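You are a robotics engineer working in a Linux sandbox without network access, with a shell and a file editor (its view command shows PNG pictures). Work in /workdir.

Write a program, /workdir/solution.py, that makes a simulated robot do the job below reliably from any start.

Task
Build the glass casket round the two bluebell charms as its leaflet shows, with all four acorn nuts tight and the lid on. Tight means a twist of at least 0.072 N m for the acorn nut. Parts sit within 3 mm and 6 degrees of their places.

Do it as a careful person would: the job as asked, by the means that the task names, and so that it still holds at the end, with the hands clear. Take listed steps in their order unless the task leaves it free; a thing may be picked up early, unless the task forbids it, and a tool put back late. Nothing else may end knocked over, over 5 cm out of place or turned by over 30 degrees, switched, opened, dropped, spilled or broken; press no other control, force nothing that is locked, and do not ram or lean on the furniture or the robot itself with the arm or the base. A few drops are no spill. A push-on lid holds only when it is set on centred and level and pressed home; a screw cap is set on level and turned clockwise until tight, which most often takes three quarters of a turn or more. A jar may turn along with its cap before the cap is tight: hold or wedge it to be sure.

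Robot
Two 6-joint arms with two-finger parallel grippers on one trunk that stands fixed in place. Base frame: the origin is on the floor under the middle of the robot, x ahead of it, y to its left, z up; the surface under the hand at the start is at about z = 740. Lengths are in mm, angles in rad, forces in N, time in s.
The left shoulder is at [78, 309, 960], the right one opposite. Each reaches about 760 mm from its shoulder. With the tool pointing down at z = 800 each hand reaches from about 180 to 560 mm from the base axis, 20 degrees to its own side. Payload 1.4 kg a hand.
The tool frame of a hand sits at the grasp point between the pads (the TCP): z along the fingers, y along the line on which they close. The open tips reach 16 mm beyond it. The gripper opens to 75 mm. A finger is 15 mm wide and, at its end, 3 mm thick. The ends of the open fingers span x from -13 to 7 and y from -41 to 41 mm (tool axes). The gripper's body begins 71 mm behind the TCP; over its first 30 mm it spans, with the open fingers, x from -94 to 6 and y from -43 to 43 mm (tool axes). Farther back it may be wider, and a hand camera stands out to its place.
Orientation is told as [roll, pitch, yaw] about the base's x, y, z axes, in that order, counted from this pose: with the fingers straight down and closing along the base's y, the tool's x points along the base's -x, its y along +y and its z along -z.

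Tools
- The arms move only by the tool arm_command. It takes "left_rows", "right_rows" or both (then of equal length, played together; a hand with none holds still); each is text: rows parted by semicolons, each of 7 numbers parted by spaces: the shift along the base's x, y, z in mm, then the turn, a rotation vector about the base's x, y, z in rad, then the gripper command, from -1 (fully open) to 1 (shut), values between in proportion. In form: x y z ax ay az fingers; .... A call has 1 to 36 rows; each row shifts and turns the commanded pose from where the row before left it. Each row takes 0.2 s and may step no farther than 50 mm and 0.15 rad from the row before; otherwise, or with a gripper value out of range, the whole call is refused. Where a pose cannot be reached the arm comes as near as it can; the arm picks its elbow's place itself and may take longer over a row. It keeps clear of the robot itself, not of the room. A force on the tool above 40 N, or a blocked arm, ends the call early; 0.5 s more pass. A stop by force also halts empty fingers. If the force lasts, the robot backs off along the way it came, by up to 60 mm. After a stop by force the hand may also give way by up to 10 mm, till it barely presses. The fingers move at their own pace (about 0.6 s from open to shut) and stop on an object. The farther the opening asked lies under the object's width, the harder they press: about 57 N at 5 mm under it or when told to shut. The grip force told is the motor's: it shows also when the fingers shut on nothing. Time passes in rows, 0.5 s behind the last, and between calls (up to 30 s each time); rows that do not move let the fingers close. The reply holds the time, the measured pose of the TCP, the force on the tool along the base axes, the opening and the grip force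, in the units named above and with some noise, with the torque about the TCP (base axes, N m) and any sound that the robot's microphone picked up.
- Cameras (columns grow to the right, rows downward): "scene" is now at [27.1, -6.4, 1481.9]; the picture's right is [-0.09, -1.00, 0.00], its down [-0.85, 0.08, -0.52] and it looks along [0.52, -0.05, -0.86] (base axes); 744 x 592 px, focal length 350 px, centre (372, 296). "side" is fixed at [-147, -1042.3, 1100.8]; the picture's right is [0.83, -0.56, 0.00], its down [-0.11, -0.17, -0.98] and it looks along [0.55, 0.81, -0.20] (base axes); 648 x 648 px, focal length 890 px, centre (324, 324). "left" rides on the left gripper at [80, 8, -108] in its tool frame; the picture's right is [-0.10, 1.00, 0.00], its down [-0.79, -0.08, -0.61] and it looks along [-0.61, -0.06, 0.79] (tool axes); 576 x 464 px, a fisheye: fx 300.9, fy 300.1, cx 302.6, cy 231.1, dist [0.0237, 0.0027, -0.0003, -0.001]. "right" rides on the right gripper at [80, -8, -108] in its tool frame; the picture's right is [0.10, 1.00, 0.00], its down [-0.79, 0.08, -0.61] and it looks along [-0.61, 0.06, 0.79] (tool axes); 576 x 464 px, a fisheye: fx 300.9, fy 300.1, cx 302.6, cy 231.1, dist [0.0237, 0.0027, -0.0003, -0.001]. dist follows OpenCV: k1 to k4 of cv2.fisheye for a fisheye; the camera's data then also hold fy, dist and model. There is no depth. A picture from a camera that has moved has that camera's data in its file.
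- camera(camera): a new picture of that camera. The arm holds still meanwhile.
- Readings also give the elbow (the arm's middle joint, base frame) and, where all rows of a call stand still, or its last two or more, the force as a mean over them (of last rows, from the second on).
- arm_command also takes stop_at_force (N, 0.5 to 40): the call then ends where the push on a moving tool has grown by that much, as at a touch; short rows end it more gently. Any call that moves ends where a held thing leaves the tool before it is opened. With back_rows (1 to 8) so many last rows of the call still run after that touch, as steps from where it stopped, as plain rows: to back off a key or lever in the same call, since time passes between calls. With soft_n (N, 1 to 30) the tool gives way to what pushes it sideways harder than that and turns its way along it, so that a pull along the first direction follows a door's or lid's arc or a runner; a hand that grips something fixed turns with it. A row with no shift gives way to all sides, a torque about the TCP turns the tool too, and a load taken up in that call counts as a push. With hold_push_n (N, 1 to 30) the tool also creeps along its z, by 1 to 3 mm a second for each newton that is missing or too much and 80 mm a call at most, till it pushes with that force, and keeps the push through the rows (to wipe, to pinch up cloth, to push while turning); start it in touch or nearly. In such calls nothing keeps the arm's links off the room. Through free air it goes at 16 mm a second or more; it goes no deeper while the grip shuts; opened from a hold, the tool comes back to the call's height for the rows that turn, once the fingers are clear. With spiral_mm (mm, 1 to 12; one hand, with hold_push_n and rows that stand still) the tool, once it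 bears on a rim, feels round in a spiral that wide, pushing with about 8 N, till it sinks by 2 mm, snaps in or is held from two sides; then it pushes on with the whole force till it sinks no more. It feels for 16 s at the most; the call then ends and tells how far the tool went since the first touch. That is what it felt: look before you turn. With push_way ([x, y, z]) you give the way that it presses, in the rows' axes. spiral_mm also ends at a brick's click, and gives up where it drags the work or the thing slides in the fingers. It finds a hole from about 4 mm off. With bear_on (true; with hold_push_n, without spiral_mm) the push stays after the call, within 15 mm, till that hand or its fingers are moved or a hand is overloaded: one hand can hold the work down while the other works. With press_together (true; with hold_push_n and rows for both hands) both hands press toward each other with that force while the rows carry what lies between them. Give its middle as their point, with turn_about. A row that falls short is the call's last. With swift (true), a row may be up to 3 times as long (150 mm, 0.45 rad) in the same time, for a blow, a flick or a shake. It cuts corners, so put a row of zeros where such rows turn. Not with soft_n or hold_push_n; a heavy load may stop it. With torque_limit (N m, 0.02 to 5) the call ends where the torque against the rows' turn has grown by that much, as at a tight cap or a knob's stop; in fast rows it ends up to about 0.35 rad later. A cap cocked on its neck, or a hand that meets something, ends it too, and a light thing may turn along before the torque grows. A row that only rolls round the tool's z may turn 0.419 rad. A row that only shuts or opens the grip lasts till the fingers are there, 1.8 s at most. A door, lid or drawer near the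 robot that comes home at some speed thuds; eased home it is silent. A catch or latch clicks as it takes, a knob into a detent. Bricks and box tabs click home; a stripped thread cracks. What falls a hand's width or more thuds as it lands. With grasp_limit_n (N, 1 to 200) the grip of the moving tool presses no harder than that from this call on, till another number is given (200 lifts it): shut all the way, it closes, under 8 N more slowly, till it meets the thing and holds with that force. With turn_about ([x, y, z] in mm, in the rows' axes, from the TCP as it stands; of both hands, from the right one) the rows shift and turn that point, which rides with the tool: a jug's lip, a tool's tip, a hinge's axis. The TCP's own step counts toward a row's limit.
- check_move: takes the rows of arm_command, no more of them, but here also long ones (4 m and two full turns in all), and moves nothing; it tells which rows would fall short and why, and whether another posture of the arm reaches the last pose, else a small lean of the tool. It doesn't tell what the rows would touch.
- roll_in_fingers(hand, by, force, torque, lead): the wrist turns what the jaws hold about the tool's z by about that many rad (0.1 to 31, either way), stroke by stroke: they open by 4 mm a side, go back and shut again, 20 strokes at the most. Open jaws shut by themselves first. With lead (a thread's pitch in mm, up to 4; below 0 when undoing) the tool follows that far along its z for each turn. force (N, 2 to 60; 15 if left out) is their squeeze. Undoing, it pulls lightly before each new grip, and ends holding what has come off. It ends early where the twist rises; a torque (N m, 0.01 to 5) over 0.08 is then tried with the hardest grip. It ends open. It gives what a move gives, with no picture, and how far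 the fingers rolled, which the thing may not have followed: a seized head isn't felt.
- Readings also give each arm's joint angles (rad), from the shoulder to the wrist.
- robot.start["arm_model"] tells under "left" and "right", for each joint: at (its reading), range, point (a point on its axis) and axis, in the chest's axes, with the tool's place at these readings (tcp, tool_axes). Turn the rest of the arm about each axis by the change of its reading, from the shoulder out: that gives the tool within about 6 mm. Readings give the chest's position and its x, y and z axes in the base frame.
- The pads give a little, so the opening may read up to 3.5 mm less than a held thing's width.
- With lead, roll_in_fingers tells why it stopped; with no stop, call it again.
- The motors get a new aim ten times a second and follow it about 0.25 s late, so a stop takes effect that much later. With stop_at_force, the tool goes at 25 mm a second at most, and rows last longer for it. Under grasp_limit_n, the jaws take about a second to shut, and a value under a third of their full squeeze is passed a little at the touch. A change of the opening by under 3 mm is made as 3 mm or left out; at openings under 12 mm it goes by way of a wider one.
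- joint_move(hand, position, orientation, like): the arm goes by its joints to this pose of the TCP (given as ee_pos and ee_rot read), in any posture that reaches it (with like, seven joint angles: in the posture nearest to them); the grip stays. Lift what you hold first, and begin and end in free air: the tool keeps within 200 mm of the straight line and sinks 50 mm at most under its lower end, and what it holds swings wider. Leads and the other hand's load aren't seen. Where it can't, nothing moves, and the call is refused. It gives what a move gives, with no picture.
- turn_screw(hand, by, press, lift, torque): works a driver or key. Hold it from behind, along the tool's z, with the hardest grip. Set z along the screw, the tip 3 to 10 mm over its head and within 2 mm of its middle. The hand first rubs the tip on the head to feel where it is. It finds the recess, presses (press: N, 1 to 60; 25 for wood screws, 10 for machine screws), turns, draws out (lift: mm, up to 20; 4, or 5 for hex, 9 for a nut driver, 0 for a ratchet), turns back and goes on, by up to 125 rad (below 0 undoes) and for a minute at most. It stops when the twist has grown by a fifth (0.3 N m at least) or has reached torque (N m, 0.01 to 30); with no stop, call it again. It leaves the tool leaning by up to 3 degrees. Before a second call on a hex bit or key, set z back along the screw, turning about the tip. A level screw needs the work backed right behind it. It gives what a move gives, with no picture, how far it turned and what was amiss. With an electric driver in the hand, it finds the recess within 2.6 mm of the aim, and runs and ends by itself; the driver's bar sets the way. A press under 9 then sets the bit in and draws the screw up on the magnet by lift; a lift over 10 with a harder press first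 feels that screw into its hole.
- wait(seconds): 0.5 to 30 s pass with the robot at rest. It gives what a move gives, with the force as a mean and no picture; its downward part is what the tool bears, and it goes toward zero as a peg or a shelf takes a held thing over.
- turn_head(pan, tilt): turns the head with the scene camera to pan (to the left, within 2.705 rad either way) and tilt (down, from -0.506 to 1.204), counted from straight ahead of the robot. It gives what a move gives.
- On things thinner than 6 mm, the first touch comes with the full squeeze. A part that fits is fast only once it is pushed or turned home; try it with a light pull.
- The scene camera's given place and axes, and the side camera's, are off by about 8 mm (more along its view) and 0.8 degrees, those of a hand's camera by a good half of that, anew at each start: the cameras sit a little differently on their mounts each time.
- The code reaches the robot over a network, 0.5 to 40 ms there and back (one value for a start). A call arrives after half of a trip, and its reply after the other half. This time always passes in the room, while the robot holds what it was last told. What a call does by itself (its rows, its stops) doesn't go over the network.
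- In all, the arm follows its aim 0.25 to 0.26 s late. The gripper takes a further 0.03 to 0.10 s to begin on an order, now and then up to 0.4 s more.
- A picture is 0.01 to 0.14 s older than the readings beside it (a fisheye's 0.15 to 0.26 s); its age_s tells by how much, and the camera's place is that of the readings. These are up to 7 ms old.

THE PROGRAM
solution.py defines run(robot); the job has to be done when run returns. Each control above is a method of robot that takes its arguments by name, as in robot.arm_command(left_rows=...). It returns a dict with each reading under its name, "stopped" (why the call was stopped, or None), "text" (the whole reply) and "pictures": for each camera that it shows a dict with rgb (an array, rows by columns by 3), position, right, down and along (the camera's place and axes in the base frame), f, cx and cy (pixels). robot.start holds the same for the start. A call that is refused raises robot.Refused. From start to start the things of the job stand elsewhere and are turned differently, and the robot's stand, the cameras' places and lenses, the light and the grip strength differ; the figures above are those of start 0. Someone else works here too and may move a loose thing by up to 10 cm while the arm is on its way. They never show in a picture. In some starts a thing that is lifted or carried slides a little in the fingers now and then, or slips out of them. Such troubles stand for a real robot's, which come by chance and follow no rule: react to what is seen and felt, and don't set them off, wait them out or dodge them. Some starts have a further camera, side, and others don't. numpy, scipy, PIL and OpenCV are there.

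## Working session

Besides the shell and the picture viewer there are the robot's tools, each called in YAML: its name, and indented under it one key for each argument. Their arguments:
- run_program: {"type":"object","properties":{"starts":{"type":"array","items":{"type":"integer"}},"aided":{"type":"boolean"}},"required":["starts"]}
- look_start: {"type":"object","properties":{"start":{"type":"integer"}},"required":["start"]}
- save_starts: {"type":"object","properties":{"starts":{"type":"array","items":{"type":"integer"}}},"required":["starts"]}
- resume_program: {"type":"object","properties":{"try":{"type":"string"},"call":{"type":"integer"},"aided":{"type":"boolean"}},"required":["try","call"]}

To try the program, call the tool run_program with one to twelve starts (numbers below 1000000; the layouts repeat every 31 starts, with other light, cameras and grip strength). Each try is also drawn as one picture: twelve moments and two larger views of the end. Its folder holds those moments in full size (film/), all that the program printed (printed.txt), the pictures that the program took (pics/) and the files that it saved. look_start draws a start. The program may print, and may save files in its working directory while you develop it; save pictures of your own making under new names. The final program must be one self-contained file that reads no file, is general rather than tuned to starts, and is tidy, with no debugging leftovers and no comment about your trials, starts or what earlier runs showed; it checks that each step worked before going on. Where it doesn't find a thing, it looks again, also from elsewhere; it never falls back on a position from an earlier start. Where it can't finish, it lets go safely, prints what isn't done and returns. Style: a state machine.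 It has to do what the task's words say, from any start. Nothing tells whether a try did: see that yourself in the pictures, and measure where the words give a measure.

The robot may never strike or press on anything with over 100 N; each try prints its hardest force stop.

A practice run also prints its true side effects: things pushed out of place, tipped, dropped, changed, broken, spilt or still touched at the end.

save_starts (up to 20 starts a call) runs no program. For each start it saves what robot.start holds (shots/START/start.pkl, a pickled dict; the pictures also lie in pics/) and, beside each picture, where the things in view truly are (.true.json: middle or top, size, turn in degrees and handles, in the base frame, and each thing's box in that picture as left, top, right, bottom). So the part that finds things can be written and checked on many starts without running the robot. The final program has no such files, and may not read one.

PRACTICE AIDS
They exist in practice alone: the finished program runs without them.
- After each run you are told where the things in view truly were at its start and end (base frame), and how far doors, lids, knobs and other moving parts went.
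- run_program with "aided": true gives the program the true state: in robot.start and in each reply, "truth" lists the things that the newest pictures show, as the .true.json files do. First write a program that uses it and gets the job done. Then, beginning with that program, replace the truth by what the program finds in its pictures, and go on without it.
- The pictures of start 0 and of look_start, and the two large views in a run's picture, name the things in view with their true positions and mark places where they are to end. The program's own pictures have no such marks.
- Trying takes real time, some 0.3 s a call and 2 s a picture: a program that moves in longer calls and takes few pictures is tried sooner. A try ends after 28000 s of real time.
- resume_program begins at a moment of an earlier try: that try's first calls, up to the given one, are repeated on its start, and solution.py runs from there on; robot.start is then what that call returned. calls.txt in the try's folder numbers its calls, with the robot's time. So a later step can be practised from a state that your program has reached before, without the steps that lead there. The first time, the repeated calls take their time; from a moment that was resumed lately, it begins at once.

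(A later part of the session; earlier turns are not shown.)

```bash
cd /workdir; cat src/f_small.py; cat src/h_worker.py
```

```text
# ---------------------------------------------------------------- finding charms and nuts from close by

def span_of(view, place, mm):
    return int(mm * view.focal[0] / norm(place - view.pose[:3, 3])) + 2


def levels_at(scene, place, margin):
    """The heights at which a small thing may lie within that margin of a place, lowest first."""
    tops = [(TABLE, -np.inf)]
    for thing in scene.all(*PLATES):
        corner = thing.solids[0, 1] - (0, 0, 1.5 * (thing.kind == "cushion"))
        tops.append((thing.place[2] + corner[2], (abs(apply(inv(thing.pose), place)[:2]) - corner[:2]).max()))
    floor = max(top for top, outside in tops if outside < -margin)
    return sorted(top for top, outside in tops if outside < margin and top >= floor)


def bail_merit(view, T):
    """How well the picture shows a dark bail where a charm at pose T would have it."""
    points = edge_pixels(view, SHAPES["bail"], T)[0]
    if len(points) < 4:
        return 0.0
    core = np.c_[np.minimum(points[:, 0], BAIL[0]), 0 * points[:, 0], points[:, 2]]
    inside, outside = (view.sample(view.pixel(apply(T, core + (points - core) * k))[None])[0] for k in (0.45, 1.7))
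    darker = np.log((outside[:, 1:].sum(1) + 8) / (inside[:, 1:].sum(1) + 8))
    return np.clip(darker, -0.2, 0.45).sum() / 20


def fit_charm(scene, views, place, spread):
    """A charm lying near that place, level or leaning on something. The last view counts most."""
    views, levels = [view.lit(place) for view in views], levels_at(scene, place, spread + 6)
    view, disc = views[-1], SHAPES["disc"]
    guesses = [flat(*place[:2], z, 0) for z in levels]
    level = best(refine([view], disc, T, RESTING, 4) for T in slide(view, disc, guesses, span_of(view, place, spread), True))
    if level.pose is None:
        return level
    middle, leaning = apply(level.pose, (0, 0, 5)), []
    for a in np.arange(8) * np.pi / 4:
        start = pose(rot(rz(a)[:, 0] * 20 * DEG), view.on_level(view.pixel(middle), levels[0] + 11)) @ shift(z=-5)
        leaning.append(refine(views, disc, start, (20, 20, 1, 0.1, 0.1, 0.01), 6))
    leaning = best(fit for fit in leaning if 6 * DEG < slant(fit.pose) < 40 * DEG)
    rival = np.mean([refine([v], disc, level.pose, RESTING, 4).score for v in views])
    fit, free = (leaning, (20, 20, 0.2, 0.004, 0.004, 0.1)) if leaning.score > rival + 0.02 else (level, RESTING)
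    turns = [fit.pose @ pose(rz(a)) for a in np.arange(0, 360, 3) * DEG]
    merits = [np.mean([bail_merit(v, T) for v in views]) for T in turns]
    fit = refine([view], SHAPES["charm"], turns[np.argmax(merits)], free, 3)
    fit.bail = max(merits)
    return fit


def lying(place, yaw, level):
    """Pose of a nut that lies with its middle at that place and its dome toward yaw."""
    return pose(rz(yaw) @ ry(np.pi / 2), (*place[:2], level + 6.45)) @ shift(z=-NUT_MIDDLE)


NUT_MIDDLE = 7.0


def outline_match(view, T, span):
    """Slides a nut's outline over the brass in the picture. Gives the match and the shift in pixels."""
    outline = cv2.convexHull(view.pixel(apply(T, SHAPES["nut"].skin)).astype(np.float32))[:, 0]
    corner, size = np.floor(outline.min(0)) - 4, np.ptp(outline, axis=0).astype(int) + 10
    fine = np.zeros(4 * size[::-1], np.uint8)
    cv2.fillConvexPoly(fine, np.round(((outline - corner + 0.5) * 4 - 0.5) * 8).astype(np.int32), 255, shift=3)
    inside = cv2.resize(fine, size, interpolation=cv2.INTER_AREA).astype(np.float32) / 255
    around = cv2.dilate(inside, cv2.getStructuringElement(cv2.MORPH_ELLIPSE, (7, 7))) - inside
    grid = np.dstack(np.meshgrid(*(corner[i] - span + np.arange(size[i] + 2 * span) for i in (0, 1))))
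    yellow, shown = view.sample(grid)[..., 0], view.shows(grid)
    full = max(np.sort((yellow * shown).ravel())[-int(0.35 * inside.sum()) - 1], 34)
    brass = np.clip((yellow / full - 0.62) / 0.22, -1, 1) * shown
    match = cv2.matchTemplate(brass.astype(np.float32), inside - 0.7 * around, cv2.TM_CCORR) / (inside + 0.7 * around).sum()
    away = norm(np.indices(match.shape) - span, axis=0) / span
    y, x = np.unravel_index((match - 0.1 * away ** 2 - (away > 1)).argmax(), match.shape)
    return match[y, x], np.array([x, y]) - span


def hole_merit(view, T):
    """Where the flat end of a nut at pose T faces the camera: whether its dark hole is there."""
    shown = np.clip((unit(T[:3, 3] - view.pose[:3, 3]) @ T[:3, 2] - 0.1) / 0.3, 0, 1)
    spots = [(x, y, 0.8) for x in (-1, 0, 1) for y in (-1, 0, 1)] + list(SHAPES["nut"].skin[40:160:4] * (0.6, 0.6, 1))
    light = view.sample(view.pixel(apply(T, spots))[None])[0].sum(1)
    return shown * np.clip((0.55 - np.sort(light[:9])[2] / (np.percentile(light[9:], 75) + 1)) / 0.2, -1, 1)


def stands(thing):
    return thing.kind == "nut" and slant(thing.pose) < 0.5


def fit_nut(scene, views, place, spread, upright):
    """A nut near that place, in a few views; the last one gives the pose. `upright` tells what to expect."""
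    brass, fits = [view.brass() for view in views], []
    for level in levels_at(scene, place, spread + 6):
        for T in [flat(*place[:2], level, 0)] + [lying(place, yaw, level) for yaw in np.arange(16) * np.pi / 8]:
            middle, poses, score = apply(T, (0, 0, NUT_MIDDLE)), [], 0
            for view, yellow in zip(views, brass):
                match, move = outline_match(yellow, T, span_of(view, middle, spread))
                poses.append(shift(*(view.on_level(view.pixel(middle) + move, middle[2]) - middle)) @ T)
                score += (match + 0.1 * hole_merit(view, poses[-1])) / len(views)
            borne = level == levels_at(scene, apply(poses[-1], (0, 0, NUT_MIDDLE)), 3)[-1]
            fits.append((score - 0.15 * (not borne), poses))
    finer = []
    for score, poses in sorted(fits, key=lambda fit: -fit[0] - (upright and slant(fit[1][0]) < 0.5))[:6]:
        free = (20, 20, 0.02, 0.002, 0.002, 0.002 if slant(poses[0]) < 0.5 else 0.12)
        parts = [refine([view], SHAPES["nut"], T, free, 3) for view, T in zip(brass, poses)]
        score += np.mean([part.score + 0.1 * hole_merit(view, part.pose) for view, part in zip(views, parts)])
        apart = between(parts[0].pose @ shift(z=NUT_MIDDLE), parts[-1].pose @ shift(z=NUT_MIDDLE))
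        score -= 0.04 * max(norm(apart[:3]) - 1.5, 0) + 0.3 * max(abs(apart[5]) - 0.1, 0)
        finer.append(Fit(parts[-1].pose, score - 0.1 * ((slant(poses[0]) < 0.5) != upright)))
    return best(finer)


# ---------------------------------------------------------------- fetching and seating parts

RADIUS = {"charm": 36, "nut": 22}


class Worker(Surveyor):
    """Handles single parts, looking before each grasp and each fit."""

    site = attempt = None

    def confirm(self, view, thing):
        """Corrects a part's pose by a look from just above it. Tells how far off it was."""
        before, carrier = thing.pose, self.carrier(thing)
        if carrier is not None:
            if not sight(self, view, carrier) and not sight(self, view, carrier, within=110):
                raise Lost(carrier)
            spread = (2, 0.3, 0.05, 0.01, 0.002, 0.005) if thing.kind in PANES else (1, 1, 0.3, 0.01, 0.01, 0.02)
            fit = refine([view.brass(400) if thing.kind == "charm" else view], thing.shape, thing.pose, spread, 4, axes=thing.pose[:3, :3])
            say('   confirm', thing.kind, fit.score, dif(thing.pose, fit.pose))
            thing.pose, found = fit.pose, fit.score > 0.18
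        elif thing.kind == "nut":
            found = self.confirm_nut(view, thing)
        elif thing.kind == "charm":
            view = view.lit(thing.place)
            starts = slide(view, thing.shape, [thing.pose], span_of(view, thing.middle, 6))
            fit = best(refine([view], thing.shape, T, (3, 3, 1, 0.002, 0.002, 0.03), 4, thing.pose) for T in starts)
            say('   confirm charm', fit.score, fit.pose is not None and dif(thing.pose, fit.pose))
            found = fit.score > 0.18
            thing.pose = fit.pose if found else thing.pose
        elif rests(thing.kind, thing.pose):
            found = sight(self, view, thing, 25)
        else:
            fit = search(view, thing.shape, thing.pose, 25)
            found = fit.score > 0.25
            thing.put(fit.pose if found else thing.pose)
        if not found:
            raise Lost(thing)
        return norm(thing.place - before[:3, 3])

    def confirm_nut(self, view, nut):
        match, move = outline_match(view.brass(), nut.pose, span_of(view, nut.middle, 6))
        line = view.ray(view.pixel(nut.middle) + move) @ view.pose[:3, :3].T
        miss = np.cross(line, np.cross(view.pose[:3, 3] - nut.middle, line))
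        say('   confirm nut', match, miss)
        if match < 0.35:
            return False
        nut.views = nut.views + [view]
        fit = fit_nut(self.scene, nut.views, nut.middle, 7, stands(nut))
        say('   refit nut', fit.score, dif(nut.pose, fit.pose))
        if fit.pose[:3, 2] @ nut.pose[:3, 2] < 0.9:
            nut.pose = fit.pose
            raise Trouble("a nut lies otherwise than it seemed to")
        nut.pose = shift(*miss[:2]) @ nut.pose
        return True

    def take_hold(self, thing, plan):
        arm, grip = plan.arm, plan.grip
        say('take', thing.kind, arm.name, 'tilt', round(grip.tilt / DEG), 'cost', plan.cost, show(thing.pose), '->', show(plan.target))
        arm.grip, self.attempt = 1 - grip.opening / 37.5, (thing, plan)
        for _ in range(3):
            arm.travel(above(arm, thing.pose @ grip.pose, {"nut": 28, "charm": 28, "rack": 60}.get(thing.kind, 42)))
            if self.confirm(arm.look(), thing) < 8:
                break
        if arm.spare(thing.pose @ grip.pose) < 3:
            raise Trouble("the %s is out of reach" % thing.kind)
        grasp(arm, thing, grip)
        arm.plan, arm.origin, arm.sliding, arm.returns = plan, thing.pose, False, 0
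        return arm

    def fetch(self, thing, plan):
        """Picks a part up the way that the plan says, and lifts it clear."""
        arm, carrier = self.take_hold(thing, plan), self.carrier(thing)
        if carrier is not None:
            seat, carrier.anchor = carrier.parts.pop(thing), None
            if carrier.kind == "rack":
                thing.groove = seat
        if thing.kind == "charm" or stands(thing):
            self.measure_hold(arm)
        arm.rise(30)
        return arm

    def measure_hold(self, arm):
        """Looks where a charm or nut has come to sit between the pads, while its height is still known."""
        arm.send([], hold=1)
        thing, view = arm.held, arm.look()
        T = arm.pose @ arm.hold
        fit = refine([view.brass(400) if thing.kind == "charm" else view], thing.shape, T, (2, 0.3, 0.1, 0.005, 0.005, 0.04), 6,
                     axes=rz(heading(arm.pose @ pose(DOWN))))
        say('   gripped', thing.kind, fit.score, fit.count, dif(arm.hold, inv(arm.pose) @ fit.pose))
        if fit.score > 0.2:
            arm.hold = inv(arm.pose) @ fit.pose

    def check_hold(self, arm, view, loose=1.0):
        """Corrects the pose of the held part, which may have slid down or swung between the pads."""
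        thing, T = arm.held, arm.pose @ arm.hold
        if thing.kind == "nut":
            return self.check_nut(arm, view.brass())
        if thing.kind in PANES:
            return
        spread, axes = np.array((3, 1, 3, 0.03, 0.05, 0.02)) * loose, arm.pose[:3, :3]
        if thing.kind == "charm":
            view, spread, axes = view.brass(400), (0.3, 0.2, 0.5, 0.005, 0.02, 0.01), rz(heading(arm.pose @ pose(DOWN)))
        elif facing(view, T) < 0.35:
            spread = spread / 5
        fit, pads = refine([view], thing.shape, T, spread, 6, axes=axes), arm.pose @ shift(1, 0, 13)
        starts = [shift(z=-drop) @ pads @ pose(ry(swing)) @ inv(pads) @ T
                  for drop in np.arange(0, 9, 1.5) for swing in np.arange(-24, 25, 3) * DEG]
        starts = [start for start in starts if facing(view, start) > 0.05]
        rivals = [refine([view], thing.shape, start, spread, 6, axes=axes) for start in slide(view, thing.shape, starts, 1)[:8]]
        rival = best(rival for rival in rivals if facing(view, rival.pose) > 0.04)
        say('   hold', thing.kind, fit.score, fit.count, dif(arm.hold, inv(arm.pose) @ fit.pose), rival.score, rival.count, rival.pose is not None and dif(fit.pose, rival.pose))
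        if rival.score > fit.score + 0.07 and rival.score * rival.count > 1.1 * fit.score * fit.count:
            fit = rival
        if fit.score > 0.2 and (fit is rival or thing.kind != "charm"):
            arm.hold = inv(arm.pose) @ fit.pose

    def check_nut(self, arm, view):
        """A nut that has slid down between the pads has to be taken anew."""
        T = arm.pose @ arm.hold
        fits = [refine([view], SHAPES["nut"], shift(z=-drop) @ T, (0.1, 0.1, 1, 0.002, 0.002, 0.002), 3) for drop in np.arange(0, 11, 1.5)]
        say('   nut hold', best(fits).pose[2, 3] - T[2, 3], best(fits).score, fits[0].score)
        if best(fits).pose[2, 3] < T[2, 3] - 3.2 and best(fits).score > fits[0].score + 0.07:
            arm.hold = inv(arm.pose) @ best(fits).pose
            raise Lost(arm.held, "has shifted in the fingers")

    def set_down(self, arm, target):
        """Sets the held part on the table or its board."""
        thing = arm.held
        arm.travel(above(arm, target @ inv(arm.hold), 25))
        if thing.kind not in SMALL:
            self.check_hold(arm, arm.look(), 1 + (thing.kind == "rim"))
            if arm.spare(target @ inv(arm.hold)) < 5 or arm.room(target @ inv(arm.hold), table=False) < -3:
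                arm.hold = inv(arm.plan.grip.pose)
            arm.settle(above(arm, target @ inv(arm.hold), 10), (1.5, 1.5, 4), 1.5 * DEG, 3)
        press_down(arm, target @ inv(arm.hold), 0)
        say('   down', dif(target, arm.pose @ arm.hold))
        release(arm, arm.plan.grip.opening)
        if thing.kind != "nut" or stands(thing):
            thing.put(flat(*thing.place[:2], target[2, 3] if thing.kind == "rim" else TABLE, heading(thing.pose)))
        thing.studied = False

    def look_again(self, arm, thing):
        """Finds a large part that the hand has just let go of."""
        arm.send([], hold=1)
        view = arm.look()
        if not sight(self, view, thing, 25) and not sight(self, view, thing, within=60, turn=0.5):
            raise Lost(thing)

    def shift_to(self, thing, chosen):
        if chosen is None:
            raise Trouble("no way to move the " + thing.kind)
        self.set_down(self.fetch(thing, chosen), chosen.target)

    def peek(self, arm, hover):
        """Finds the casket from beside a pose in which the held part would hide it."""
        aside = [arm.within_reach(shift(*side * unit(hover[:2, 1]), rise) @ hover) for rise in (15, 45) for side in (90, -90)]
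        for T in sorted(aside, key=lambda T: 1000 * (arm.spare(T) < 8 or arm.room(T) < 12) + 10 * T[2, 3] + arm.distance(T[:3, 3]))[:2]:
            arm.travel(T)
            view = arm.look()
            self.check_hold(arm, view)
            if sight(self, view, self.base, 12, 0.25) or sight(self, view, self.base, within=110, turn=0.8):
                return
        raise Lost(self.base)

    def line_up(self, arm, seat, height, within, holder=None):
        """Brings the held part to that height over its seat in the casket, by looks. Gives the hand's pose at the seat."""
        holder, hides, clear = holder or self.base, arm.held.kind in COVERS, STUD_TOP + 3 - seat[2, 3]
        hover = max(height + 16, clear + 3)

        def goal(z):
            return shift(z=z) @ holder.pose @ seat @ inv(arm.hold)

        if hides:
            self.peek(arm, goal(hover))
        arm.travel(above(arm, goal(0), hover))
        for k in range(6):
            view = arm.look()
            self.check_hold(arm, view)
            if k == 0 and arm.held.kind in PANES:
                say('   offset', pane_offset(view, arm.held))
                arm.hold = arm.hold @ shift(pane_offset(view, arm.held))
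            if not sight(self, view, holder, 5 if k or hides else 12, 0.25) and not hides:
                raise Lost(holder)
            miss = between(arm.pose @ arm.hold, goal(height) @ arm.hold)
            say('   miss', miss[:3], miss[3:] / DEG)
            if k and norm(miss[:2]) < within * (0.9 + 0.1 * k) and abs(miss[5]) < within / 60 and abs(miss[2]) < 2.5:
                break
            if arm.spare(goal(0)) < 2:
                raise Trouble("the %s cannot be seated as it is held" % arm.held.kind)
            if k == 0:
                if height < clear - 3:
                    arm.settle(goal(clear + 1), (within, within, 2.5), 0.8 * DEG, 5)
                arm.glide(goal(height + 1), pace=6, hold=1)
                arm.relax()
            arm.settle(goal(height), (0.6 * within, 0.6 * within, 1.5), within / 90, 8)
            if arm.push > 10 and arm.pose[2, 3] > goal(height + 2)[2, 3]:
                # It bears on something, so it hangs lower in the fingers than it seemed to.
                height = arm.pose[2, 3] - goal(0)[2, 3] + 3
                say('   bears', height)
                arm.rise(5, 4)
            arm.send([], hold=1)
        holder.anchor = None
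        return goal(0)

    def insert(self, arm, seat, entry, within, press=3.0, holder=None):
        """Slides the held part to its seat. `entry` is how far above it the part begins to go in."""
        for attempt in range(3):
            goal = self.line_up(arm, seat, entry + 3 + 3 * attempt, within, holder)
            inside = shift(z=entry - (3 if entry < 20 else 6.5)) @ goal
            short = press_down(arm, inside, 1, beyond=1)
            say('   entry', short, dif(inside, arm.pose))
            for radius in (3.5, 5.0):
                if short > 0.5:
                    wiggle(arm, radius)
                    short = press_down(arm, inside, 2, beyond=1, follow=False)
                    say('   wiggle', short, dif(inside, arm.pose))
            if short <= 0.5:
                short = press_down(arm, goal, press)
                say('   end', short, dif(goal, arm.pose))
                if short < np.clip(entry / 3.5, 2, 4) and not self.beside_slot(arm, seat, goal, holder or self.base):
                    return arm.relax(9)
            arm.rise(entry + 14 + goal[2, 3] - arm.pose[2, 3], 6)
        raise Trouble("the %s does not go to its seat" % arm.held.kind)

    def beside_slot(self, arm, seat, goal, holder):
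        """Whether a pane has slid down beside its slot. The hand may also be off because the holder has given way."""
        if arm.held.kind not in PANES or norm((arm.pose - goal)[:2, 3]) < 3:
            return False
        sight(self, arm.look(), holder, 12, 0.25)
        say('   beside', dif(holder.pose @ seat, arm.pose @ arm.hold))
        return norm(between(holder.pose @ seat, arm.pose @ arm.hold)[:2]) > 3

    def inspect(self, arm, thing):
        """From above a part in the casket, and then from the side, looks how it sits. Gives its pose in the casket."""
        arm.send([], hold=1)
        views, roll = [], wrap(heading(arm.pose @ pose(DOWN)) - arm.azimuth(thing.place))
        for turn in (None, roll - 1.3 * np.sign(roll), roll / 2, -roll / 2):
            if turn is not None:
                arm.travel(arm.viewpoint(thing.middle, turn, distance=70))
            view = arm.look()
            # The rim hides too much of the base for that to be found.
            if thing.kind == "rim" or sight(self, view, self.base, 12, 0.25) or sight(self, view, self.base, within=60):
                views.append(view)
            if len(views) == 2:
                break
        if not views:
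            raise Lost(self.base)
        for view in views if thing.kind != "rim" else ():
            register(view, self.base)
        if thing.kind in PANES:
            spread, starts = (1, 1, 3, 0.02, 0.02, 0.005), [shift(z=z) @ thing.pose for z in range(0, 46, 3)]
        else:
            views = [view.lit(thing.place) for view in views]
            spread, starts = (3, 3, 2, 0.05, 0.05, 0.08), [thing.pose] + slide(views[0], thing.shape, [thing.pose], 16, True)
        fits = [refine(views, thing.shape, T, spread, 6) for T in starts]
        fit = best(fits) if best(fits).score > fits[0].score + 0.03 else fits[0]
        say('   inspect', thing.kind, fit.score, fit.count, dif(self.base.parts[thing], inv(self.base.pose) @ fit.pose))
        if fit.score < 0.18:
            del self.base.parts[thing]
            raise Lost(thing)
        return inv(self.base.pose) @ fit.pose

    def let_go(self, arm):
        """Lowers what the hand holds until it bears on something, and opens the hand."""
        drop = next((z for z in range(0, 300, 2) if arm.room(shift(z=-z) @ arm.pose) < 0), 0)
        press_down(arm, shift(z=-drop) @ arm.pose, 0)
        release(arm, arm.plan.grip.opening, 60)

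    def put_back(self, arm):
        """Returns the held part to where it can lie."""
        thing = arm.held
        if thing.kind in PANES:
            rack = self.scene.one("rack")
            self.insert(arm, thing.groove, 12, 0.9, 1, rack)
            release(arm, 14)
            rack.parts[thing] = thing.groove
        elif arm.sliding:
            release(arm, arm.plan.grip.opening, 60)
        elif thing is self.base or thing.kind == "rim" and rests("rim", arm.origin):
            self.set_down(arm, arm.origin)
        else:
            poses = [T for T, _ in self.resting_poses(thing) if reach_cost(arm, T @ inv(arm.hold)) < 5 and arm.room(T @ inv(arm.hold), table=False) > 5]
            if not poses:
                raise Trouble("no place to put the %s down" % thing.kind)
            self.set_down(arm, poses[0])

    def spots(self, thing, count=24, arms=None, yaw=0.0):
        """Poses at free places on the table that lie well for the arms, with what speaks against each."""
        casket = self.site or self.base
        free = np.minimum(self.scene.free_around(GRID, [thing]), casket.distance(np.c_[GRID, np.full(len(GRID), TABLE + 4)]) - 25)
        if thing.kind in SMALL:
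            free -= RADIUS[thing.kind]
        else:
            footprint = apply(flat(0, 0, 0, yaw), patch(*thing.solids[:, 1, :2].max(0), 0, 16))[:, :2]
            cells = (GRID[:, None] + footprint - GRID[0]) / GRID_PITCH
            chart = free.reshape(-1, int(np.ptp(GRID[:, 1]) / GRID_PITCH) + 1)
            free = np.minimum(free, map_coordinates(chart, cells.T, order=1).min(0) - 4)
        near = np.min([norm(GRID - shoulder(arm.side)[:2], axis=1) for arm in arms or self.arms], axis=0)
        far = np.max([norm(GRID - shoulder(arm.side)[:2], axis=1) for arm in self.arms], axis=0)
        cost = (np.maximum(near - 380, 0) + np.maximum(260 - near, 0)) / 25 + np.maximum(far - 400, 0) / 150
        cost += np.maximum(20 - free, 0) / 5 + np.maximum(70 - self.scene.inside(GRID), 0) / 12 * (thing.kind == "nut")
        cost[free < 0] = np.inf
        found = []
        for _ in range(count):
            i = cost.argmin()
            if cost[i] < np.inf:
                found.append((flat(*GRID[i], TABLE, yaw), cost[i]))
                cost[norm(GRID - GRID[i], axis=1) < 30] = np.inf
        return found

    def resting_poses(self, thing, ways=None, arms=None):
        """Other poses on the table, with their costs; with `ways`, those from which one of these leads on."""
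        yaws = np.arange(12) * np.pi / 6
        if thing.kind not in SMALL:
            poses = [(T @ pose(rz(turn)), cost) for yaw in yaws[:6] + heading(self.scene.one("rim board").pose)
                     for T, cost in self.spots(thing, 16, arms, yaw) for turn in HALVES]
        elif thing.kind == "nut" and not stands(thing):
            poses = [(lying(T[:2, 3], yaw, TABLE), cost) for T, cost in self.spots(thing, arms=arms) for yaw in yaws]
        else:
            poses = [(T @ pose(rz(yaw)), cost) for T, cost in self.spots(thing, arms=arms) for yaw in yaws]
        poses = [(T, cost + (0 if ways is None else onward_cost(ways, T)) + 10 * (norm(T[:3, 3] - thing.place) < 25)) for T, cost in poses]
        return sorted((entry for entry in poses if entry[1] < np.inf), key=lambda entry: entry[1])

    def put_aside(self, thing):
        if thing.kind in SMALL and not thing.studied:
            self.study(thing)
        self.shift_to(thing, plan(self, thing, self.resting_poses(thing)))

    def plan_for(self, thing, seats):
        """A plan that takes a part to one of its seats in the casket, if need be after laying it down elsewhere."""
        targets = [(self.base.pose @ seat, 0) for seat in seats]
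        for k in range(4):
            if thing.kind in SMALL and not thing.studied and self.carrier(thing) is None:
                self.study(thing)
            choices = seating_grips(thing)
            chosen = plan(self, thing, targets, choices, end_cost=seating_cost)
            if chosen is not None and (chosen.cost < 20 + 10 * k or self.carrier(thing) is not None):
                return chosen
            staging = plan(self, thing, self.resting_poses(thing, endings(self, thing, targets, choices)))
            if staging is not None:
                self.shift_to(thing, staging)
            elif chosen is not None:
                return chosen
            else:
                self.free(thing)
        raise Trouble("no way to bring the %s to its seat" % thing.kind)
```

```bash
cd /workdir; cat src/f_sight.py; grep -n -i "charm\|RECESS" src/c_shapes.py; ls runs/059_start224/pics | sed -n '200,230p'; cat runs/059_start224/pics/$(ls runs/059_start224/pics | sed -n '201p'); cat ch.py
```

```text
# ---------------------------------------------------------------- finding the large parts again

def in_sight(view, thing, share=0.55, within=300):
    eye = apply(inv(thing.pose), view.pose[:3, 3])
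    return norm(eye) < within and len(edge_pixels(view, thing.shape, thing.pose)[0]) > share * len(thing.shape.edges(eye)[0])


RESTING = (20, 20, 0.2, 0.002, 0.002, 0.15)
LEVEL, NEARLY_LEVEL = (20, 20, 0.5, 0.004, 0.004, 0.15), (20, 20, 3, 0.02, 0.02, 0.15)
PLATES = ("base", "cushion", "rack", "rim board", "nut board")


def facing(view, T):
    """How squarely the camera sees a flat part: 0 for edge-on."""
    return abs(T[:3, 2] @ unit(T[:3, 3] - view.pose[:3, 3]))


def rest_level(T):
    return TABLE + RIM_REST * (T[2, 3] > TABLE + 8)


def rests(kind, T):
    """Whether a large part at that pose stands level on the table, or the rim on its board."""
    return slant(T) < 3 * DEG and abs(T[2, 3] - (rest_level(T) if kind == "rim" else TABLE)) < 6


def chart_of(scene, view, but=(), margin=3, plates=False):
    """The chart of a picture, with the things in `but` left out, or all of them but their flat tops."""
    bodies = [body for thing in but if thing.kind not in ("wall", "guard") for body in thing.bodies(plates and thing.kind in PLATES)]
    return Chart(view.without(*bodies, margin=margin), GRID[scene.free_around(GRID) > 15])


def past_load(view):
    """The view without what the hand holds."""
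    return view if view.arm.held is None else view.without(*view.arm.held.bodies())


def fit_standing(view, shape, T, span):
    """Fits a shape that stands about level, within `span` pixels of pose T."""
    guesses = [moved(T, np.r_[0, 0, 0, 0, 0, turn]) for turn in np.arange(-3, 4) * 0.03]
    free = search(view, shape, T, span)
    starts = [T] + slide(view, shape, guesses, span, True)[:4] + ([] if free.pose is None else [levelled(free.pose)])
    fits = sorted((refine([view], shape, start, LEVEL, 4, T) for start in starts), key=lambda fit: -fit.score)
    return best(refine([view], shape, fit.pose, NEARLY_LEVEL, 3) for fit in fits[:3]), free


def sight(rig, view, thing, span=12, least=0.3, within=0, turn=0.25):
    """Fits a part that stands level on the table or its board, and learns from it. Tells whether it was found.

    With `within`, the part is first sought by its colours that far around.
    """
    shape, guess, clear = thing.shape, thing.pose, past_load(view)
    if within:
        rough = chart_of(rig.scene, clear).locate(paint_of(thing), guess, within, turn)
        say('   rough', thing.kind, rough.score, dif(guess, rough.pose))
        if rough.score < 0.25:
            return False
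        guess = rough.pose
    fit = fit_standing(clear, shape, guess, span)[0] if rig.calibrated else search(clear, shape, guess, span)
    say('   fit', thing.kind, fit.score, fit.count, fit.pose is not None and dif(guess, fit.pose))
    if fit.score < least or slant(fit.pose) > 12 * DEG or rig.calibrated and not rests(thing.kind, fit.pose):
        return False
    thing.anchor = rig.learn(view, fit, rest_level(guess), thing.anchor)
    for other in rig.scene.things:
        if other.anchor is not None:
            other.put(flat(*rig.anchors[other.anchor]))
    clear.pose = view.pose
    thing.put(levelled(refine([clear], shape, fit.pose, RESTING, 3, thing.pose).pose))
    return True


def register(view, thing, lifted=False):
    """Takes the camera's pose from a large part in the picture."""
    standing, free = fit_standing(past_load(view), thing.shape, thing.pose, 8)
    fit = free if lifted and free.score > standing.score + 0.02 else standing
    if fit.score < 0.25:
        raise Lost(thing)
    view.pose = thing.pose @ inv(fit.pose) @ view.pose


def pane_offset(view, pane):
    """How far along its length a held pane is from its supposed pose, by the corners of the end that faces the camera."""
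    end, offsets = np.sign(apply(inv(pane.pose), view.pose[:3, 3])[0]), np.arange(-4, 4.1, 0.2)

    def contrast(z, ways, distances):
        corners = np.array([[(end * pane.solids[0, 1, 0] + x, y, z) for y in (-0.6, 0, 0.6)] for x in offsets])
        uv, colours = view.pixel(apply(pane.pose, corners)), []
        for way in ways:
            step = view.pixel(apply(pane.pose, corners + 0.3 * way)) - uv
            colours.append(np.mean([view.sample(uv + d * step / norm(step, axis=2, keepdims=True)) for d in distances], (0, 2)))
        return 1 - 40 / (norm(colours[0] - colours[1], axis=1) + 40)

    merit = contrast(PANE_HEIGHT, (np.array([-end, 0, 0]), -UP), (0.7, 1.2)) + 0.5 * contrast(0, (UP, -UP), (0.7, 1.5, 2.5))
    return 0.8 * offsets[np.argmax(merit * np.exp(-offsets ** 2 / 12.5))]


def fit_anyhow(scene, view, thing, place):
    """A large part near that place, level or leaning on other things."""
    chart, tilts = chart_of(scene, view), np.arange(-60, 61, 12) * DEG
    rough = [chart.locate(paint_of(thing), flat(*place[:2], TABLE + z, 0), 110, np.pi / 2) for z in range(0, 61, 12)]
    starts = [fit.pose @ shift(z=6) @ pose(rz(turn) @ rot((a, b, 0))) @ shift(z=-6) for fit in sorted(rough, key=lambda fit: -fit.score)[:3]
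              for a, b, turn in itertools.product(tilts, tilts, (-0.12, 0, 0.12))]
    fits = [refine([view], thing.shape, T) for T in slide(view, thing.shape, starts, 22)[:25]]
    for level in (TABLE, TABLE + RIM_REST)[:1 + (thing.kind == "rim")]:
        start = chart.locate(paint_of(thing), flat(*place[:2], level, 0), 110, np.pi / 2).pose
        fits.append(fit_standing(view, thing.shape, start, 14)[0])
    base = scene.one("base")
    return best(fit for fit in fits if fit.pose is not None and fit.pose[2, 3] > TABLE - 6 and fit.count > 50
                and (thing is base or base.distance(apply(fit.pose, thing.skin())).min() > -4))


CALIBRATION_VIEWS = ((0, 0.3, 0, 130), (-0.9, 0.1, 0.2, 110), (-1.8, 0, -0.2, 90), (-0.7, 0.7, 0, 80), (0, -0.4, 0.1, 80),
                     (0.6, 0.6, -0.1, 90), (1.8, 0.1, 0.2, 90), (1.0, -0.3, -0.2, 80), (0, 0, 0, 70))


def calibrate(rig, arm, things):
    """Looks at known parts from many sides, to learn the arm's errors and its camera's seat."""
    things = sorted(things, key=lambda thing: arm.distance(thing.place))
    views = []
    for k, (turn, tilt, lean, distance) in enumerate(CALIBRATION_VIEWS):
        target = things[0] if tilt < 0 else things[k % len(things)]
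        arm.travel(arm.viewpoint(target.place + (0, 0, 15), turn, tilt, lean, distance + 40 * (k < 2)))
        views.append(arm.look())
        if k == 1:
            arm.find_mount(views)
        for view in views if k == 1 else views[-1:] if k > 1 else ():
            for thing in things:
                view.pose = arm.true(view.q, view.slack) @ arm.mount
                if in_sight(view, thing):
                    sight(rig, view, thing, 15, within=70 * (k < 3 or thing.anchor is None))
    arm.find_mount(views)
10:RECESS, RECESS_FLOOR, BAIL = 26.2, 10.0, np.array([30.3, 0, 4.5])
71:        shape.circle((sign * RECESS, 0, 12), 18.4, 24)
88:    """A charm's bail points along x."""
1659_left.png
1677_left.json
1677_left.png
1694_left.json
1694_left.png
1712_left.json
1712_left.png
1729_left.json
1729_left.png
173_left.json
173_left.png
1746_right.json
1746_right.png
1750_left.json
1750_left.png
1769_right.json
1769_right.png
1786_right.json
1786_right.png
1803_right.json
1803_right.png
1821_right.json
1821_right.png
182_left.json
182_left.png
1838_right.json
1838_right.png
1855_right.json
1855_right.png
186_left.json
186_left.png
{"position": [328.0, 45.3, 951.1], "right": [-0.2088, 0.9779, -0.0097], "down": [0.7562, 0.1677, 0.6326], "along": [0.6202, 0.1248, -0.7744], "f": 300.9, "cx": 302.6, "cy": 231.1, "fy": 300.1, "dist": [0.0237, 0.0027, -0.0003, -0.001], "model": "fisheye", "age_s": 0.187}from lib import *
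import lib,re
def track(r):
    L=logof(r);last=None;D=[(int(l[1:l.index(']')]),l.strip()) for l in open(f'runs/{r}/detail.txt') if l.startswith('[')]
    for i,e in L.items():
        tr=e['truth'];b=[t for t in tr if t['name']=='casket base'];cs=[t for t in tr if t['name']=='bluebell charm']
        if not b: continue
        B=flat(*b[0]['centre'][:2],740,b[0]['yaw']*DEG);out=[]
        for c in cs:
            p=apply(inv(B),c['centre'])
            if abs(p[0])<50 and abs(p[1])<30 and p[2]<27.5: out.append((round(p[0]),round(p[1]),round(wrap((c['yaw']-b[0]['yaw'])*DEG,np.pi)/DEG)))
        out.sort()
        if len(out)<2: continue
        if last is not None and (np.abs(np.array(out)-np.array(last[1]))>=(3,3,2)).any():
            print('  ',last[0],'->',i,last[1],out,'base moved',dif(last[2],B)[:12],round(between(last[2],B)[5]/DEG))
            for c,l in D:
                if last[0]<c<=i and not re.search('sight|fit |CHECK|miss \[|offset',l): print('        ',l[:150])
        last=(i,out,B)
    lib._logs.clear()
for r in sys.argv[1:]:
    print(r);track(r)
```

```bash
cd /workdir; sed -n 1,135p src/b_vision.py | cut -c1-170 | grep -n "def \|class " ; grep -n "def " src/b_vision.py | sed -n '14,40p'; sed -n 60,105p src/c_shapes.py
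```

```text
5:class View:
8:    def __init__(self, picture):
21:    def _stretch(self, angle):
25:    def project(self, P):
35:    def pixel(self, P):
38:    def ray(self, uv):
47:    def on_level(self, uv, z):
51:    def sample(self, uv, image=None):
57:    def shows(self, uv):
62:    def hide(self, P, margin=3):
75:    def brass(self, gain=200):
79:    def showing(self, grey):
84:    def lit(self, place, radius=35.0):
94:    def without(self, *bodies, margin=3):
105:def box_corners(low, high):
109:class Shape:
112:    def __init__(self):
116:    def _add(self, points, tangents):
120:    def line(self, a, b, count, trim=1.0):
126:    def loop(self, corners, z, counts, trim=1.0):
130:    def rectangle(self, x, y, z, counts):
133:    def circle(self, centre, radius, count, half_arc=np.pi):
105:def box_corners(low, high):
112:    def __init__(self):
116:    def _add(self, points, tangents):
120:    def line(self, a, b, count, trim=1.0):
126:    def loop(self, corners, z, counts, trim=1.0):
130:    def rectangle(self, x, y, z, counts):
133:    def circle(self, centre, radius, count, half_arc=np.pi):
138:    def rod(self, a, b, radius, count):
141:    def box(self, a, b):
144:    def join(self, other, T, edges=True):
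153:    def edges(self, eye):
175:def turned(profile):
183:    def __init__(self, skin):
187:    def edges(self, eye):
202:def edge_pixels(view, shape, T):
214:def nearest_edges(view, uv, along, normal, span, sigma):
232:    def __init__(self, T, score=0.0, count=0, information=None):
236:def best(fits):
243:def refine(views, shape, T, spread=FREE, span=8, prior=None, axes=np.eye(3)):
272:def edge_maps(view):
284:def slide(view, shape, guesses, span, level=False):
305:def search(view, shape, T, span, turns=(-0.08, -0.04, 0, 0.04, 0.08), scales=(0.95, 1, 1.05), **options):
    shape.rod((0, 0, 20), (0, 0, 24.5), 7, 5)
    return shape


def cushion_shape():
    shape = Shape()
    shape.rectangle(49, 29, 12, (18, 10))
    shape.rectangle(48.4, 28.4, 0.3, (18, 10))
    shape.box((-49, -29, 7), (49, 29, 12))
    shape.box((-48.4, -28.4, 0.3), (48.4, 28.4, 8))
    for sign in (1, -1):
        shape.circle((sign * RECESS, 0, 12), 18.4, 24)
    return shape


def disc_shape():
    shape = Convex(turned(((0, 16.4), (0.6, 17), (7.35, 17), (7.75, 16.6))))
    shape.circle((0, 0, 7.75), 14.7, 24)
    return shape


def nut_shape():
    shape = Convex(turned(NUT_PROFILE))
    shape.box((-6, -6, -1), (6, 6, 17))
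    return shape


def add_bail(shape):
    """A charm's bail points along x."""
    shape.circle((BAIL[0], 0, BAIL[2]), 4.9, 12, 2.3)
    shape.rod((19, 0, BAIL[2]), (25, 0, BAIL[2]), 2, 4)
    shape.box((-12, -12, 0), (16.5, 12, 7.5))
    return shape


def add_pane(shape, half, y=0.0, z=0.0, covered=0.0):
    top, frame = z + PANE_HEIGHT, 3.3
    for s in (1, -1):
        face = y + 1.5 * s
        shape.line((-half, face, top), (half, face, top), 12, 3)
        shape.line((-half, face, top - frame), (half, face, top - frame), 12, 4)
        for end in (half, -half, half - frame, frame - half):
            shape.line((end, face, z + covered), (end, face, top), 7, 4)
        shape.box((s * half, y - 1.5, z), (s * (half - frame), y + 1.5, top))
    shape.box((-half, y - 1.5, top - frame), (half, y + 1.5, top))
```

```bash
cd /workdir; sed -n 1,316p src/d_arm.py
```

```text
# ---------------------------------------------------------------- one arm

# An arm's errors: joint zeros, give under gravity and play (shoulder turn, two wrist joints); the tool's seat; the arm's stand.
JOINTS, SEAT, STAND = slice(0, 13), slice(13, 19), slice(19, 25)
ERROR_UNITS = np.r_[[DEG] * 13, np.repeat([1, DEG, 1, DEG], 3)]
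ERROR_SPREAD = ERROR_UNITS * np.r_[0.5, 0.3, 0.4, 2.5, 2, 2, 0.03, 0.06, 0.15, 0.25, 0.04, 0.05, 0.06,
                                   0.5, 0.5, 0.5, 0.15, 0.15, 0.15, 1.2, 1.2, 0.8, 0.2, 0.35, 0.05]
PLAY = 0.15 * DEG


def typical_errors(side):
    return ERROR_UNITS * np.r_[0, 0.4, 0.4, 0, 0, 0, 0.06, 0.04, 0.48, 0.34, -0.12, 0.05, 0.14,
                               -0.25, 0, -0.15, 0.18, -0.3, 0, 0, 0, 0.7, 0.2 * side, -0.78, 0]


def error_basis(side, q, slack):
    """Matrix that turns the error parameters into link angles minus motor angles."""
    torque = gravity_torques(side, q)
    basis = np.c_[np.eye(6), np.diag(torque - (0, 10, 4.8, 0, 0, 0))[:, 1:5], np.zeros((6, 3))]
    basis[0, 10] = slack
    basis[3, 11], basis[4, 12] = np.tanh(torque[3:5] / 0.04)
    return basis


class Arm:
    """Moves a hand to true poses. `aim` is the commanded pose in the motors' own reckoning."""

    def __init__(self, rig, name):
        self.rig, self.name, self.side = rig, name, 1 if name == "left" else -1
        self.errors = typical_errors(self.side)
        # The readings give the right place in the middle of the arm's range, whatever the joints' zeros.
        self.middle = np.array([400.0, 300 * self.side, 950])
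        _, points, axes = chain(self.side, inverse(self.side, hand_pose(self.middle, 0))[0])
        self.trim = np.cross(axes, points - self.middle).T
        self.mount = nominal_mount(self.side)
        self.q, self.slack, self.grip = None, 0.0, -1.0
        self.note(rig.robot.start)
        self.aim, self.aim_known, self.rows_played = self.reading, False, 0

    def note(self, reply):
        roll, pitch, yaw = reply[self.name + "_ee_rot"]
        self.reading = pose(rz(yaw) @ ry(pitch) @ rx(roll) @ DOWN, reply[self.name + "_ee_pos"])
        q = inverse(self.side, self.reading)[0]
        if self.q is not None:
            self.slack = np.clip(self.slack + (q[0] - self.q[0]) / PLAY, -1, 1)
        self.q, self.gap = q, reply[self.name + "_finger_gap"]
        self.force = np.array(reply[self.name + "_force"])

    @property
    def stand(self):
        return shift(*(self.middle + self.trim @ self.errors[:6])) @ twist(self.errors[STAND]) @ shift(*-self.middle)

    def links(self, q, slack=0.0):
        return q + error_basis(self.side, q, slack) @ self.errors[JOINTS]

    def true(self, q, slack=0.0):
        return self.stand @ forward(self.side, self.links(q, slack)) @ twist(self.errors[SEAT])

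    def solve(self, T):
        """The links' angles at a true pose, and the reach that is left."""
        return inverse(self.side, inv(self.stand) @ T)

    @property
    def pose(self):
        return self.true(self.q, self.slack)

    def motors(self, T):
        links = self.solve(T @ inv(twist(self.errors[SEAT])))[0]
        q = links - self.errors[:6]
        return q + links - self.links(q)

    def spare(self, T):
        """Reach to spare at a pose, in mm; it is negative, too, near the end of a joint's range."""
        links, reach = self.solve(T)
        q = links - self.errors[:6]
        room = min((q - JOINT_LOW).min(), (JOINT_HIGH - q).min()) - 0.06
        extension = norm(FOREARM) * np.cos(q[2] - np.arctan2(FOREARM[2], FOREARM[0]))
        motor_reach = UPPER_ARM + norm(FOREARM) - np.sqrt(UPPER_ARM ** 2 + FOREARM @ FOREARM + 2 * UPPER_ARM * extension)
        return min(reach, motor_reach, 1000 * room)

    def azimuth(self, p):
        d = np.asarray(p)[:2] - shoulder(self.side)[:2]
        return np.arctan2(d[1], d[0])

    def distance(self, p):
        return norm(np.asarray(p)[:2] - shoulder(self.side)[:2])

    def rows(self, aims, hold):
        steps = [between(a, b) for a, b in zip([self.aim] + aims, aims)] + [np.zeros(6)] * hold
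        return [" ".join("%.5f" % v for v in (*step, self.grip)) for step in steps]

    def send(self, aims, hold=2, **options):
        """Plays a row for each aim. Returns why the robot stopped early, or None."""
        rows = self.rows(aims, hold)
        self.aim, self.rows_played = ([self.aim] + aims)[-1], self.rows_played + len(aims)
        for i in range(0, len(rows), 36):
            reply = self.rig.call("arm_command", **{self.name + "_rows": ";".join(rows[i:i + 36])}, **options)
            if reply["stopped"]:
                break
        if reply["stopped"]:
            self.lose_aim()
        return reply["stopped"]

    def lose_aim(self):
        self.aim, self.aim_known = self.reading, False

    def regain_aim(self):
        """In free air, sets the commanded pose to a known one: it is lost at a stop, and drifts a little with each row."""
        if self.aim_known and self.rows_played < 150:
            return
        aim = self.aim if self.aim_known else self.reading
        R = aim[:3, :3] @ DOWN
        angles = [np.arctan2(R[2, 1], R[2, 2]), -np.arcsin(R[2, 0]), np.arctan2(R[1, 0], R[0, 0])]
        try:
            self.rig.call("joint_move", hand=self.name, position=aim[:3, 3].tolist(),
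                          orientation=[float(a) for a in angles], like=np.insert(self.q, 2, 0).tolist())
            self.aim, self.aim_known = aim, True
        except self.rig.robot.Refused:
            self.aim = aim
        self.rows_played = 0

    def swing_aims(self, goals, pace):
        aims, q0 = [], inverse(self.side, self.aim)[0]
        for goal in goals:
            q1 = self.motors(goal)
            way = [forward(self.side, q0 + (q1 - q0) * u) for u in np.linspace(0, 1, 7)]
            steps = np.array([between(a, b) for a, b in zip(way, way[1:])]) * 6
            length = max(norm(steps[:, :3], axis=1).max(), norm(steps[:, 3:], axis=1).max() * 290)
            aims += [forward(self.side, q0 + (q1 - q0) * u) for u in eased(length, pace)]
            q0 = q1
        return aims

    def swing(self, goals, pace=36.0, hold=2):
        """Goes through the poses by the joints."""
        stopped = self.send(self.swing_aims(goals, pace), hold)
        lag = between(self.aim, self.reading)
        if norm(lag[:3]) > 11 or norm(lag[3:]) > 2.5 * DEG:
            self.lose_aim()
        return stopped

    def barred(self, goals):
        """Whether the robot would stop a swing short, to keep its arms apart."""
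        aims = self.swing_aims(goals, 36)
        rows = self.rows(aims[::-1 - len(aims) // 36][::-1], 0)
        return bool(rows) and "would meet" in self.rig.robot.check_move(**{self.name + "_rows": ";".join(rows)})["text"]

    def glide(self, goal, pace=12.0, hold=2, start=None, **options):
        """Moves the aim along a straight line by as much as lies between `start` (the hand) and the goal."""
        start = self.pose if start is None else start
        step = between(start, goal)
        first, aims = forward(self.side, self.motors(start)), []
        for u in eased(max(norm(step[:3]), norm(step[3:]) * 200), pace):
            there = forward(self.side, self.motors(moved(start, step * u)))
            aims.append(pose(there[:3, :3] @ first[:3, :3].T @ self.aim[:3, :3],
                             self.aim[:3, 3] + there[:3, 3] - first[:3, 3]))
        return self.send(aims, hold, **options)

    def nudge(self, move, **options):
        return self.glide(shift(*move) @ self.pose, **options)

    def rise(self, height, pace=10.0):
        """Lifts the hand straight up, as far as the arm reaches."""
        goal = shift(z=height) @ self.pose
        while goal[2, 3] > self.pose[2, 3] + 8 and self.spare(goal) < min(0, self.spare(self.pose)):
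            goal = shift(z=-3) @ goal
        for _ in range(3):
            if goal[2, 3] - self.pose[2, 3] < 3:
                break
            self.glide(shift(z=max(self.push, -5) + 5) @ goal, pace, hold=1)

    def settle(self, goal, within=(1.0, 1.0, 2.0), turn=0.6 * DEG, tries=6):
        """Corrects the hand's place until it is within the bounds, unless something holds it back."""
        for _ in range(tries):
            now = self.pose
            miss = goal[:3, 3] - now[:3, 3]
            if (abs(miss) < within).all() and norm(log(goal[:3, :3] @ now[:3, :3].T)) < turn:
                return True
            move, lead = miss * (abs(miss) > 0.5 * np.array(within)), self.aim[:3, 3] - self.reading[:3, 3]
            resisted = move[2] < 0 and self.push > 11 or lead[:2] @ unit(move[:2]) > 13
            if resisted or self.glide(pose(goal[:3, :3], now[:3, 3] + move), hold=1):
                break
        return False

    def open_to(self, gap):
        self.grip = float(np.clip(1 - gap / 37.5, -1, 1))
        self.send([], hold=2)

    @property
    def push(self):
        """How far the aim lies below the hand: some mm in free air, and about 1 more for each newton."""
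        return self.reading[2, 3] - self.aim[2, 3]

    def relax(self, push=0.0):
        if self.aim_known and self.push > push + 1:
            self.send([shift(z=self.push - push) @ self.aim], hold=0)

    def shut(self, force):
        self.grip = 1.0
        for _ in range(3):
            if not self.send([], hold=2, grasp_limit_n=force):
                break
        return self.gap

    def look(self):
        view = View(self.rig.robot.camera(camera=self.name)["pictures"][self.name])
        view.arm, view.q, view.slack, view.gap = self, self.q, self.slack, self.gap
        view.pose = self.pose @ self.mount
        for solid in gripper_solids(self.gap):
            view.hide(apply(inv(self.mount), solid))
        if self.gap > 70:
            self.open_view = copy.copy(view)
        return view

    def find_mount(self, views):
        """Finds the camera's true seat from the open fingers in its pictures."""
        shape, nominal = open_gripper_shape(self.side), nominal_mount(self.side)
        spread, bare = (6, 6, 6, 0.01, 0.01, 0.01), [View(view.picture) for view in views]
        for view in bare:
            view.pose = nominal
        guesses = [shift(*nominal[:3, 2] * z) for z in range(-15, 16, 3)]
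        seat = best(refine([view], shape, guess, spread, prior=np.eye(4))
                    for view in bare[:3] for guess in slide(view, shape, guesses, 20)[:3])
        seat = refine(bare, shape, seat.pose, spread, 3, np.eye(4))
        self.mount = inv(seat.pose) @ nominal
        return seat.score


def eased(length, pace):
    """Fractions of a way, in steps no longer than `pace`, with a gentle start and end."""
    count = int(np.ceil(length / pace + 1e-9))
    if count < 3:
        return np.arange(1, count + 1) / count
    steps = np.r_[0.4, np.ones(count), 0.6, 0.25]
    return np.cumsum(steps) / steps.sum()


# ---------------------------------------------------------------- both arms and their calibration

class Rig:
    """The robot. Sightings of parts that rest on the table tell how far its arms are from their readings."""

    def __init__(self, robot):
        self.robot, self.scene = robot, Scene()
        self.arms = [Hand(self, "left"), Hand(self, "right")]
        self.left, self.right = self.arms
        self.anchors, self.levels, self.sightings, self.calibrated = [], [], [], False
        self.covariance = np.diag(np.tile(ERROR_SPREAD, 2) ** 2)

    def call(self, control, **arguments):
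        self.reply = getattr(self.robot, control)(**arguments)
        for arm in self.arms:
            arm.note(self.reply)
        return self.reply

    def other(self, arm):
        return self.arms[arm is self.left]

    def _misfit(self, arm, q, slack, seen, anchor):
        """Where a part was seen relative to its anchor, and how that changes with the parameters."""
        n = len(ERROR_SPREAD)
        tool, (_, points, axes) = arm.true(q, slack), chain(arm.side, arm.links(q, slack))
        T, W = tool @ arm.mount @ seen, flat(*self.anchors[anchor])
        p = T[:3, 3]
        J, i, k = np.zeros((6, 2 * n + 4 * len(self.anchors))), n * self.arms.index(arm), 2 * n + 4 * anchor
        own = J[:, i:i + n]
        axes = axes @ arm.stand[:3, :3].T
        own[:, JOINTS] = np.c_[np.cross(axes, p - apply(arm.stand, points)), axes].T @ error_basis(arm.side, q, slack)
        own[:3, :6] += arm.trim
        for part, frame, pivot in ((SEAT, tool[:3, :3], tool[:3, 3]), (STAND, np.eye(3), arm.middle)):
            own[:, part] = np.block([[frame, np.cross(frame.T, p - pivot).T], [0 * frame, frame]])
        J[0, k] = J[1, k + 1] = J[2, k + 2] = J[5, k + 3] = -1
        return between(W, T), J

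    def learn(self, view, fit, level, anchor=None):
        """Takes in a sighting of a part lying at that level. Returns its anchor: a new one if it has moved."""
        noise = np.linalg.inv(fit.information + np.diag([0.1] * 3 + [1e3] * 3))
        noise = 3 * noise + np.diag([0.45] * 3 + [0.07 * DEG] * 3) ** 2
        sighting = (view.arm, view.q, view.slack, inv(view.pose) @ fit.pose)
        if anchor is not None:
            miss, J = self._misfit(*sighting, anchor)
            if miss @ np.linalg.solve(J @ self.covariance @ J.T + noise, miss) > 90:
                anchor = None
        if anchor is None:
            anchor = len(self.anchors)
            self.anchors.append(np.array([*fit.pose[:2, 3], level, heading(fit.pose)]))
            self.levels.append(level)
        self.sightings.append((*sighting, anchor, np.linalg.inv(noise)))
        self._solve()
        view.pose = view.arm.true(view.q, view.slack) @ view.arm.mount
        fit.pose = view.pose @ sighting[3]
        return anchor

    def _solve(self):
        n = len(ERROR_SPREAD)
        prior = np.r_[np.tile(ERROR_SPREAD, 2), np.tile([300, 300, 0.5, 3], len(self.anchors))] ** -2.0
        for k in range(12):
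            distrust = 0.5 if k < 5 and not self.calibrated else 1
            H, g = np.diag(prior), np.zeros(len(prior))
            g[:2 * n] = prior[:2 * n] * np.concatenate([arm.errors - typical_errors(arm.side) for arm in self.arms])
            g[2 * n + 2::4] = prior[2 * n + 2::4] * (np.array(self.anchors)[:, 2] - self.levels)
            for *sighting, weight in self.sightings:
                miss, J = self._misfit(*sighting)
                used = np.flatnonzero(J.any(0))
                JW = J[:, used].T @ weight / (1 + miss @ weight @ miss / 12) ** distrust
                H[np.ix_(used, used)] += JW @ J[:, used]
                g[used] += JW @ miss
            self.covariance = np.linalg.inv(H)
            step = -self.covariance @ g
            for arm, change in zip(self.arms, step[:2 * n].reshape(2, n)):
                arm.errors += change
            for anchor, change in zip(self.anchors, step[2 * n:].reshape(-1, 4)):
                anchor += change
            if -step @ g < 0.3 and distrust == 1:
                break
```

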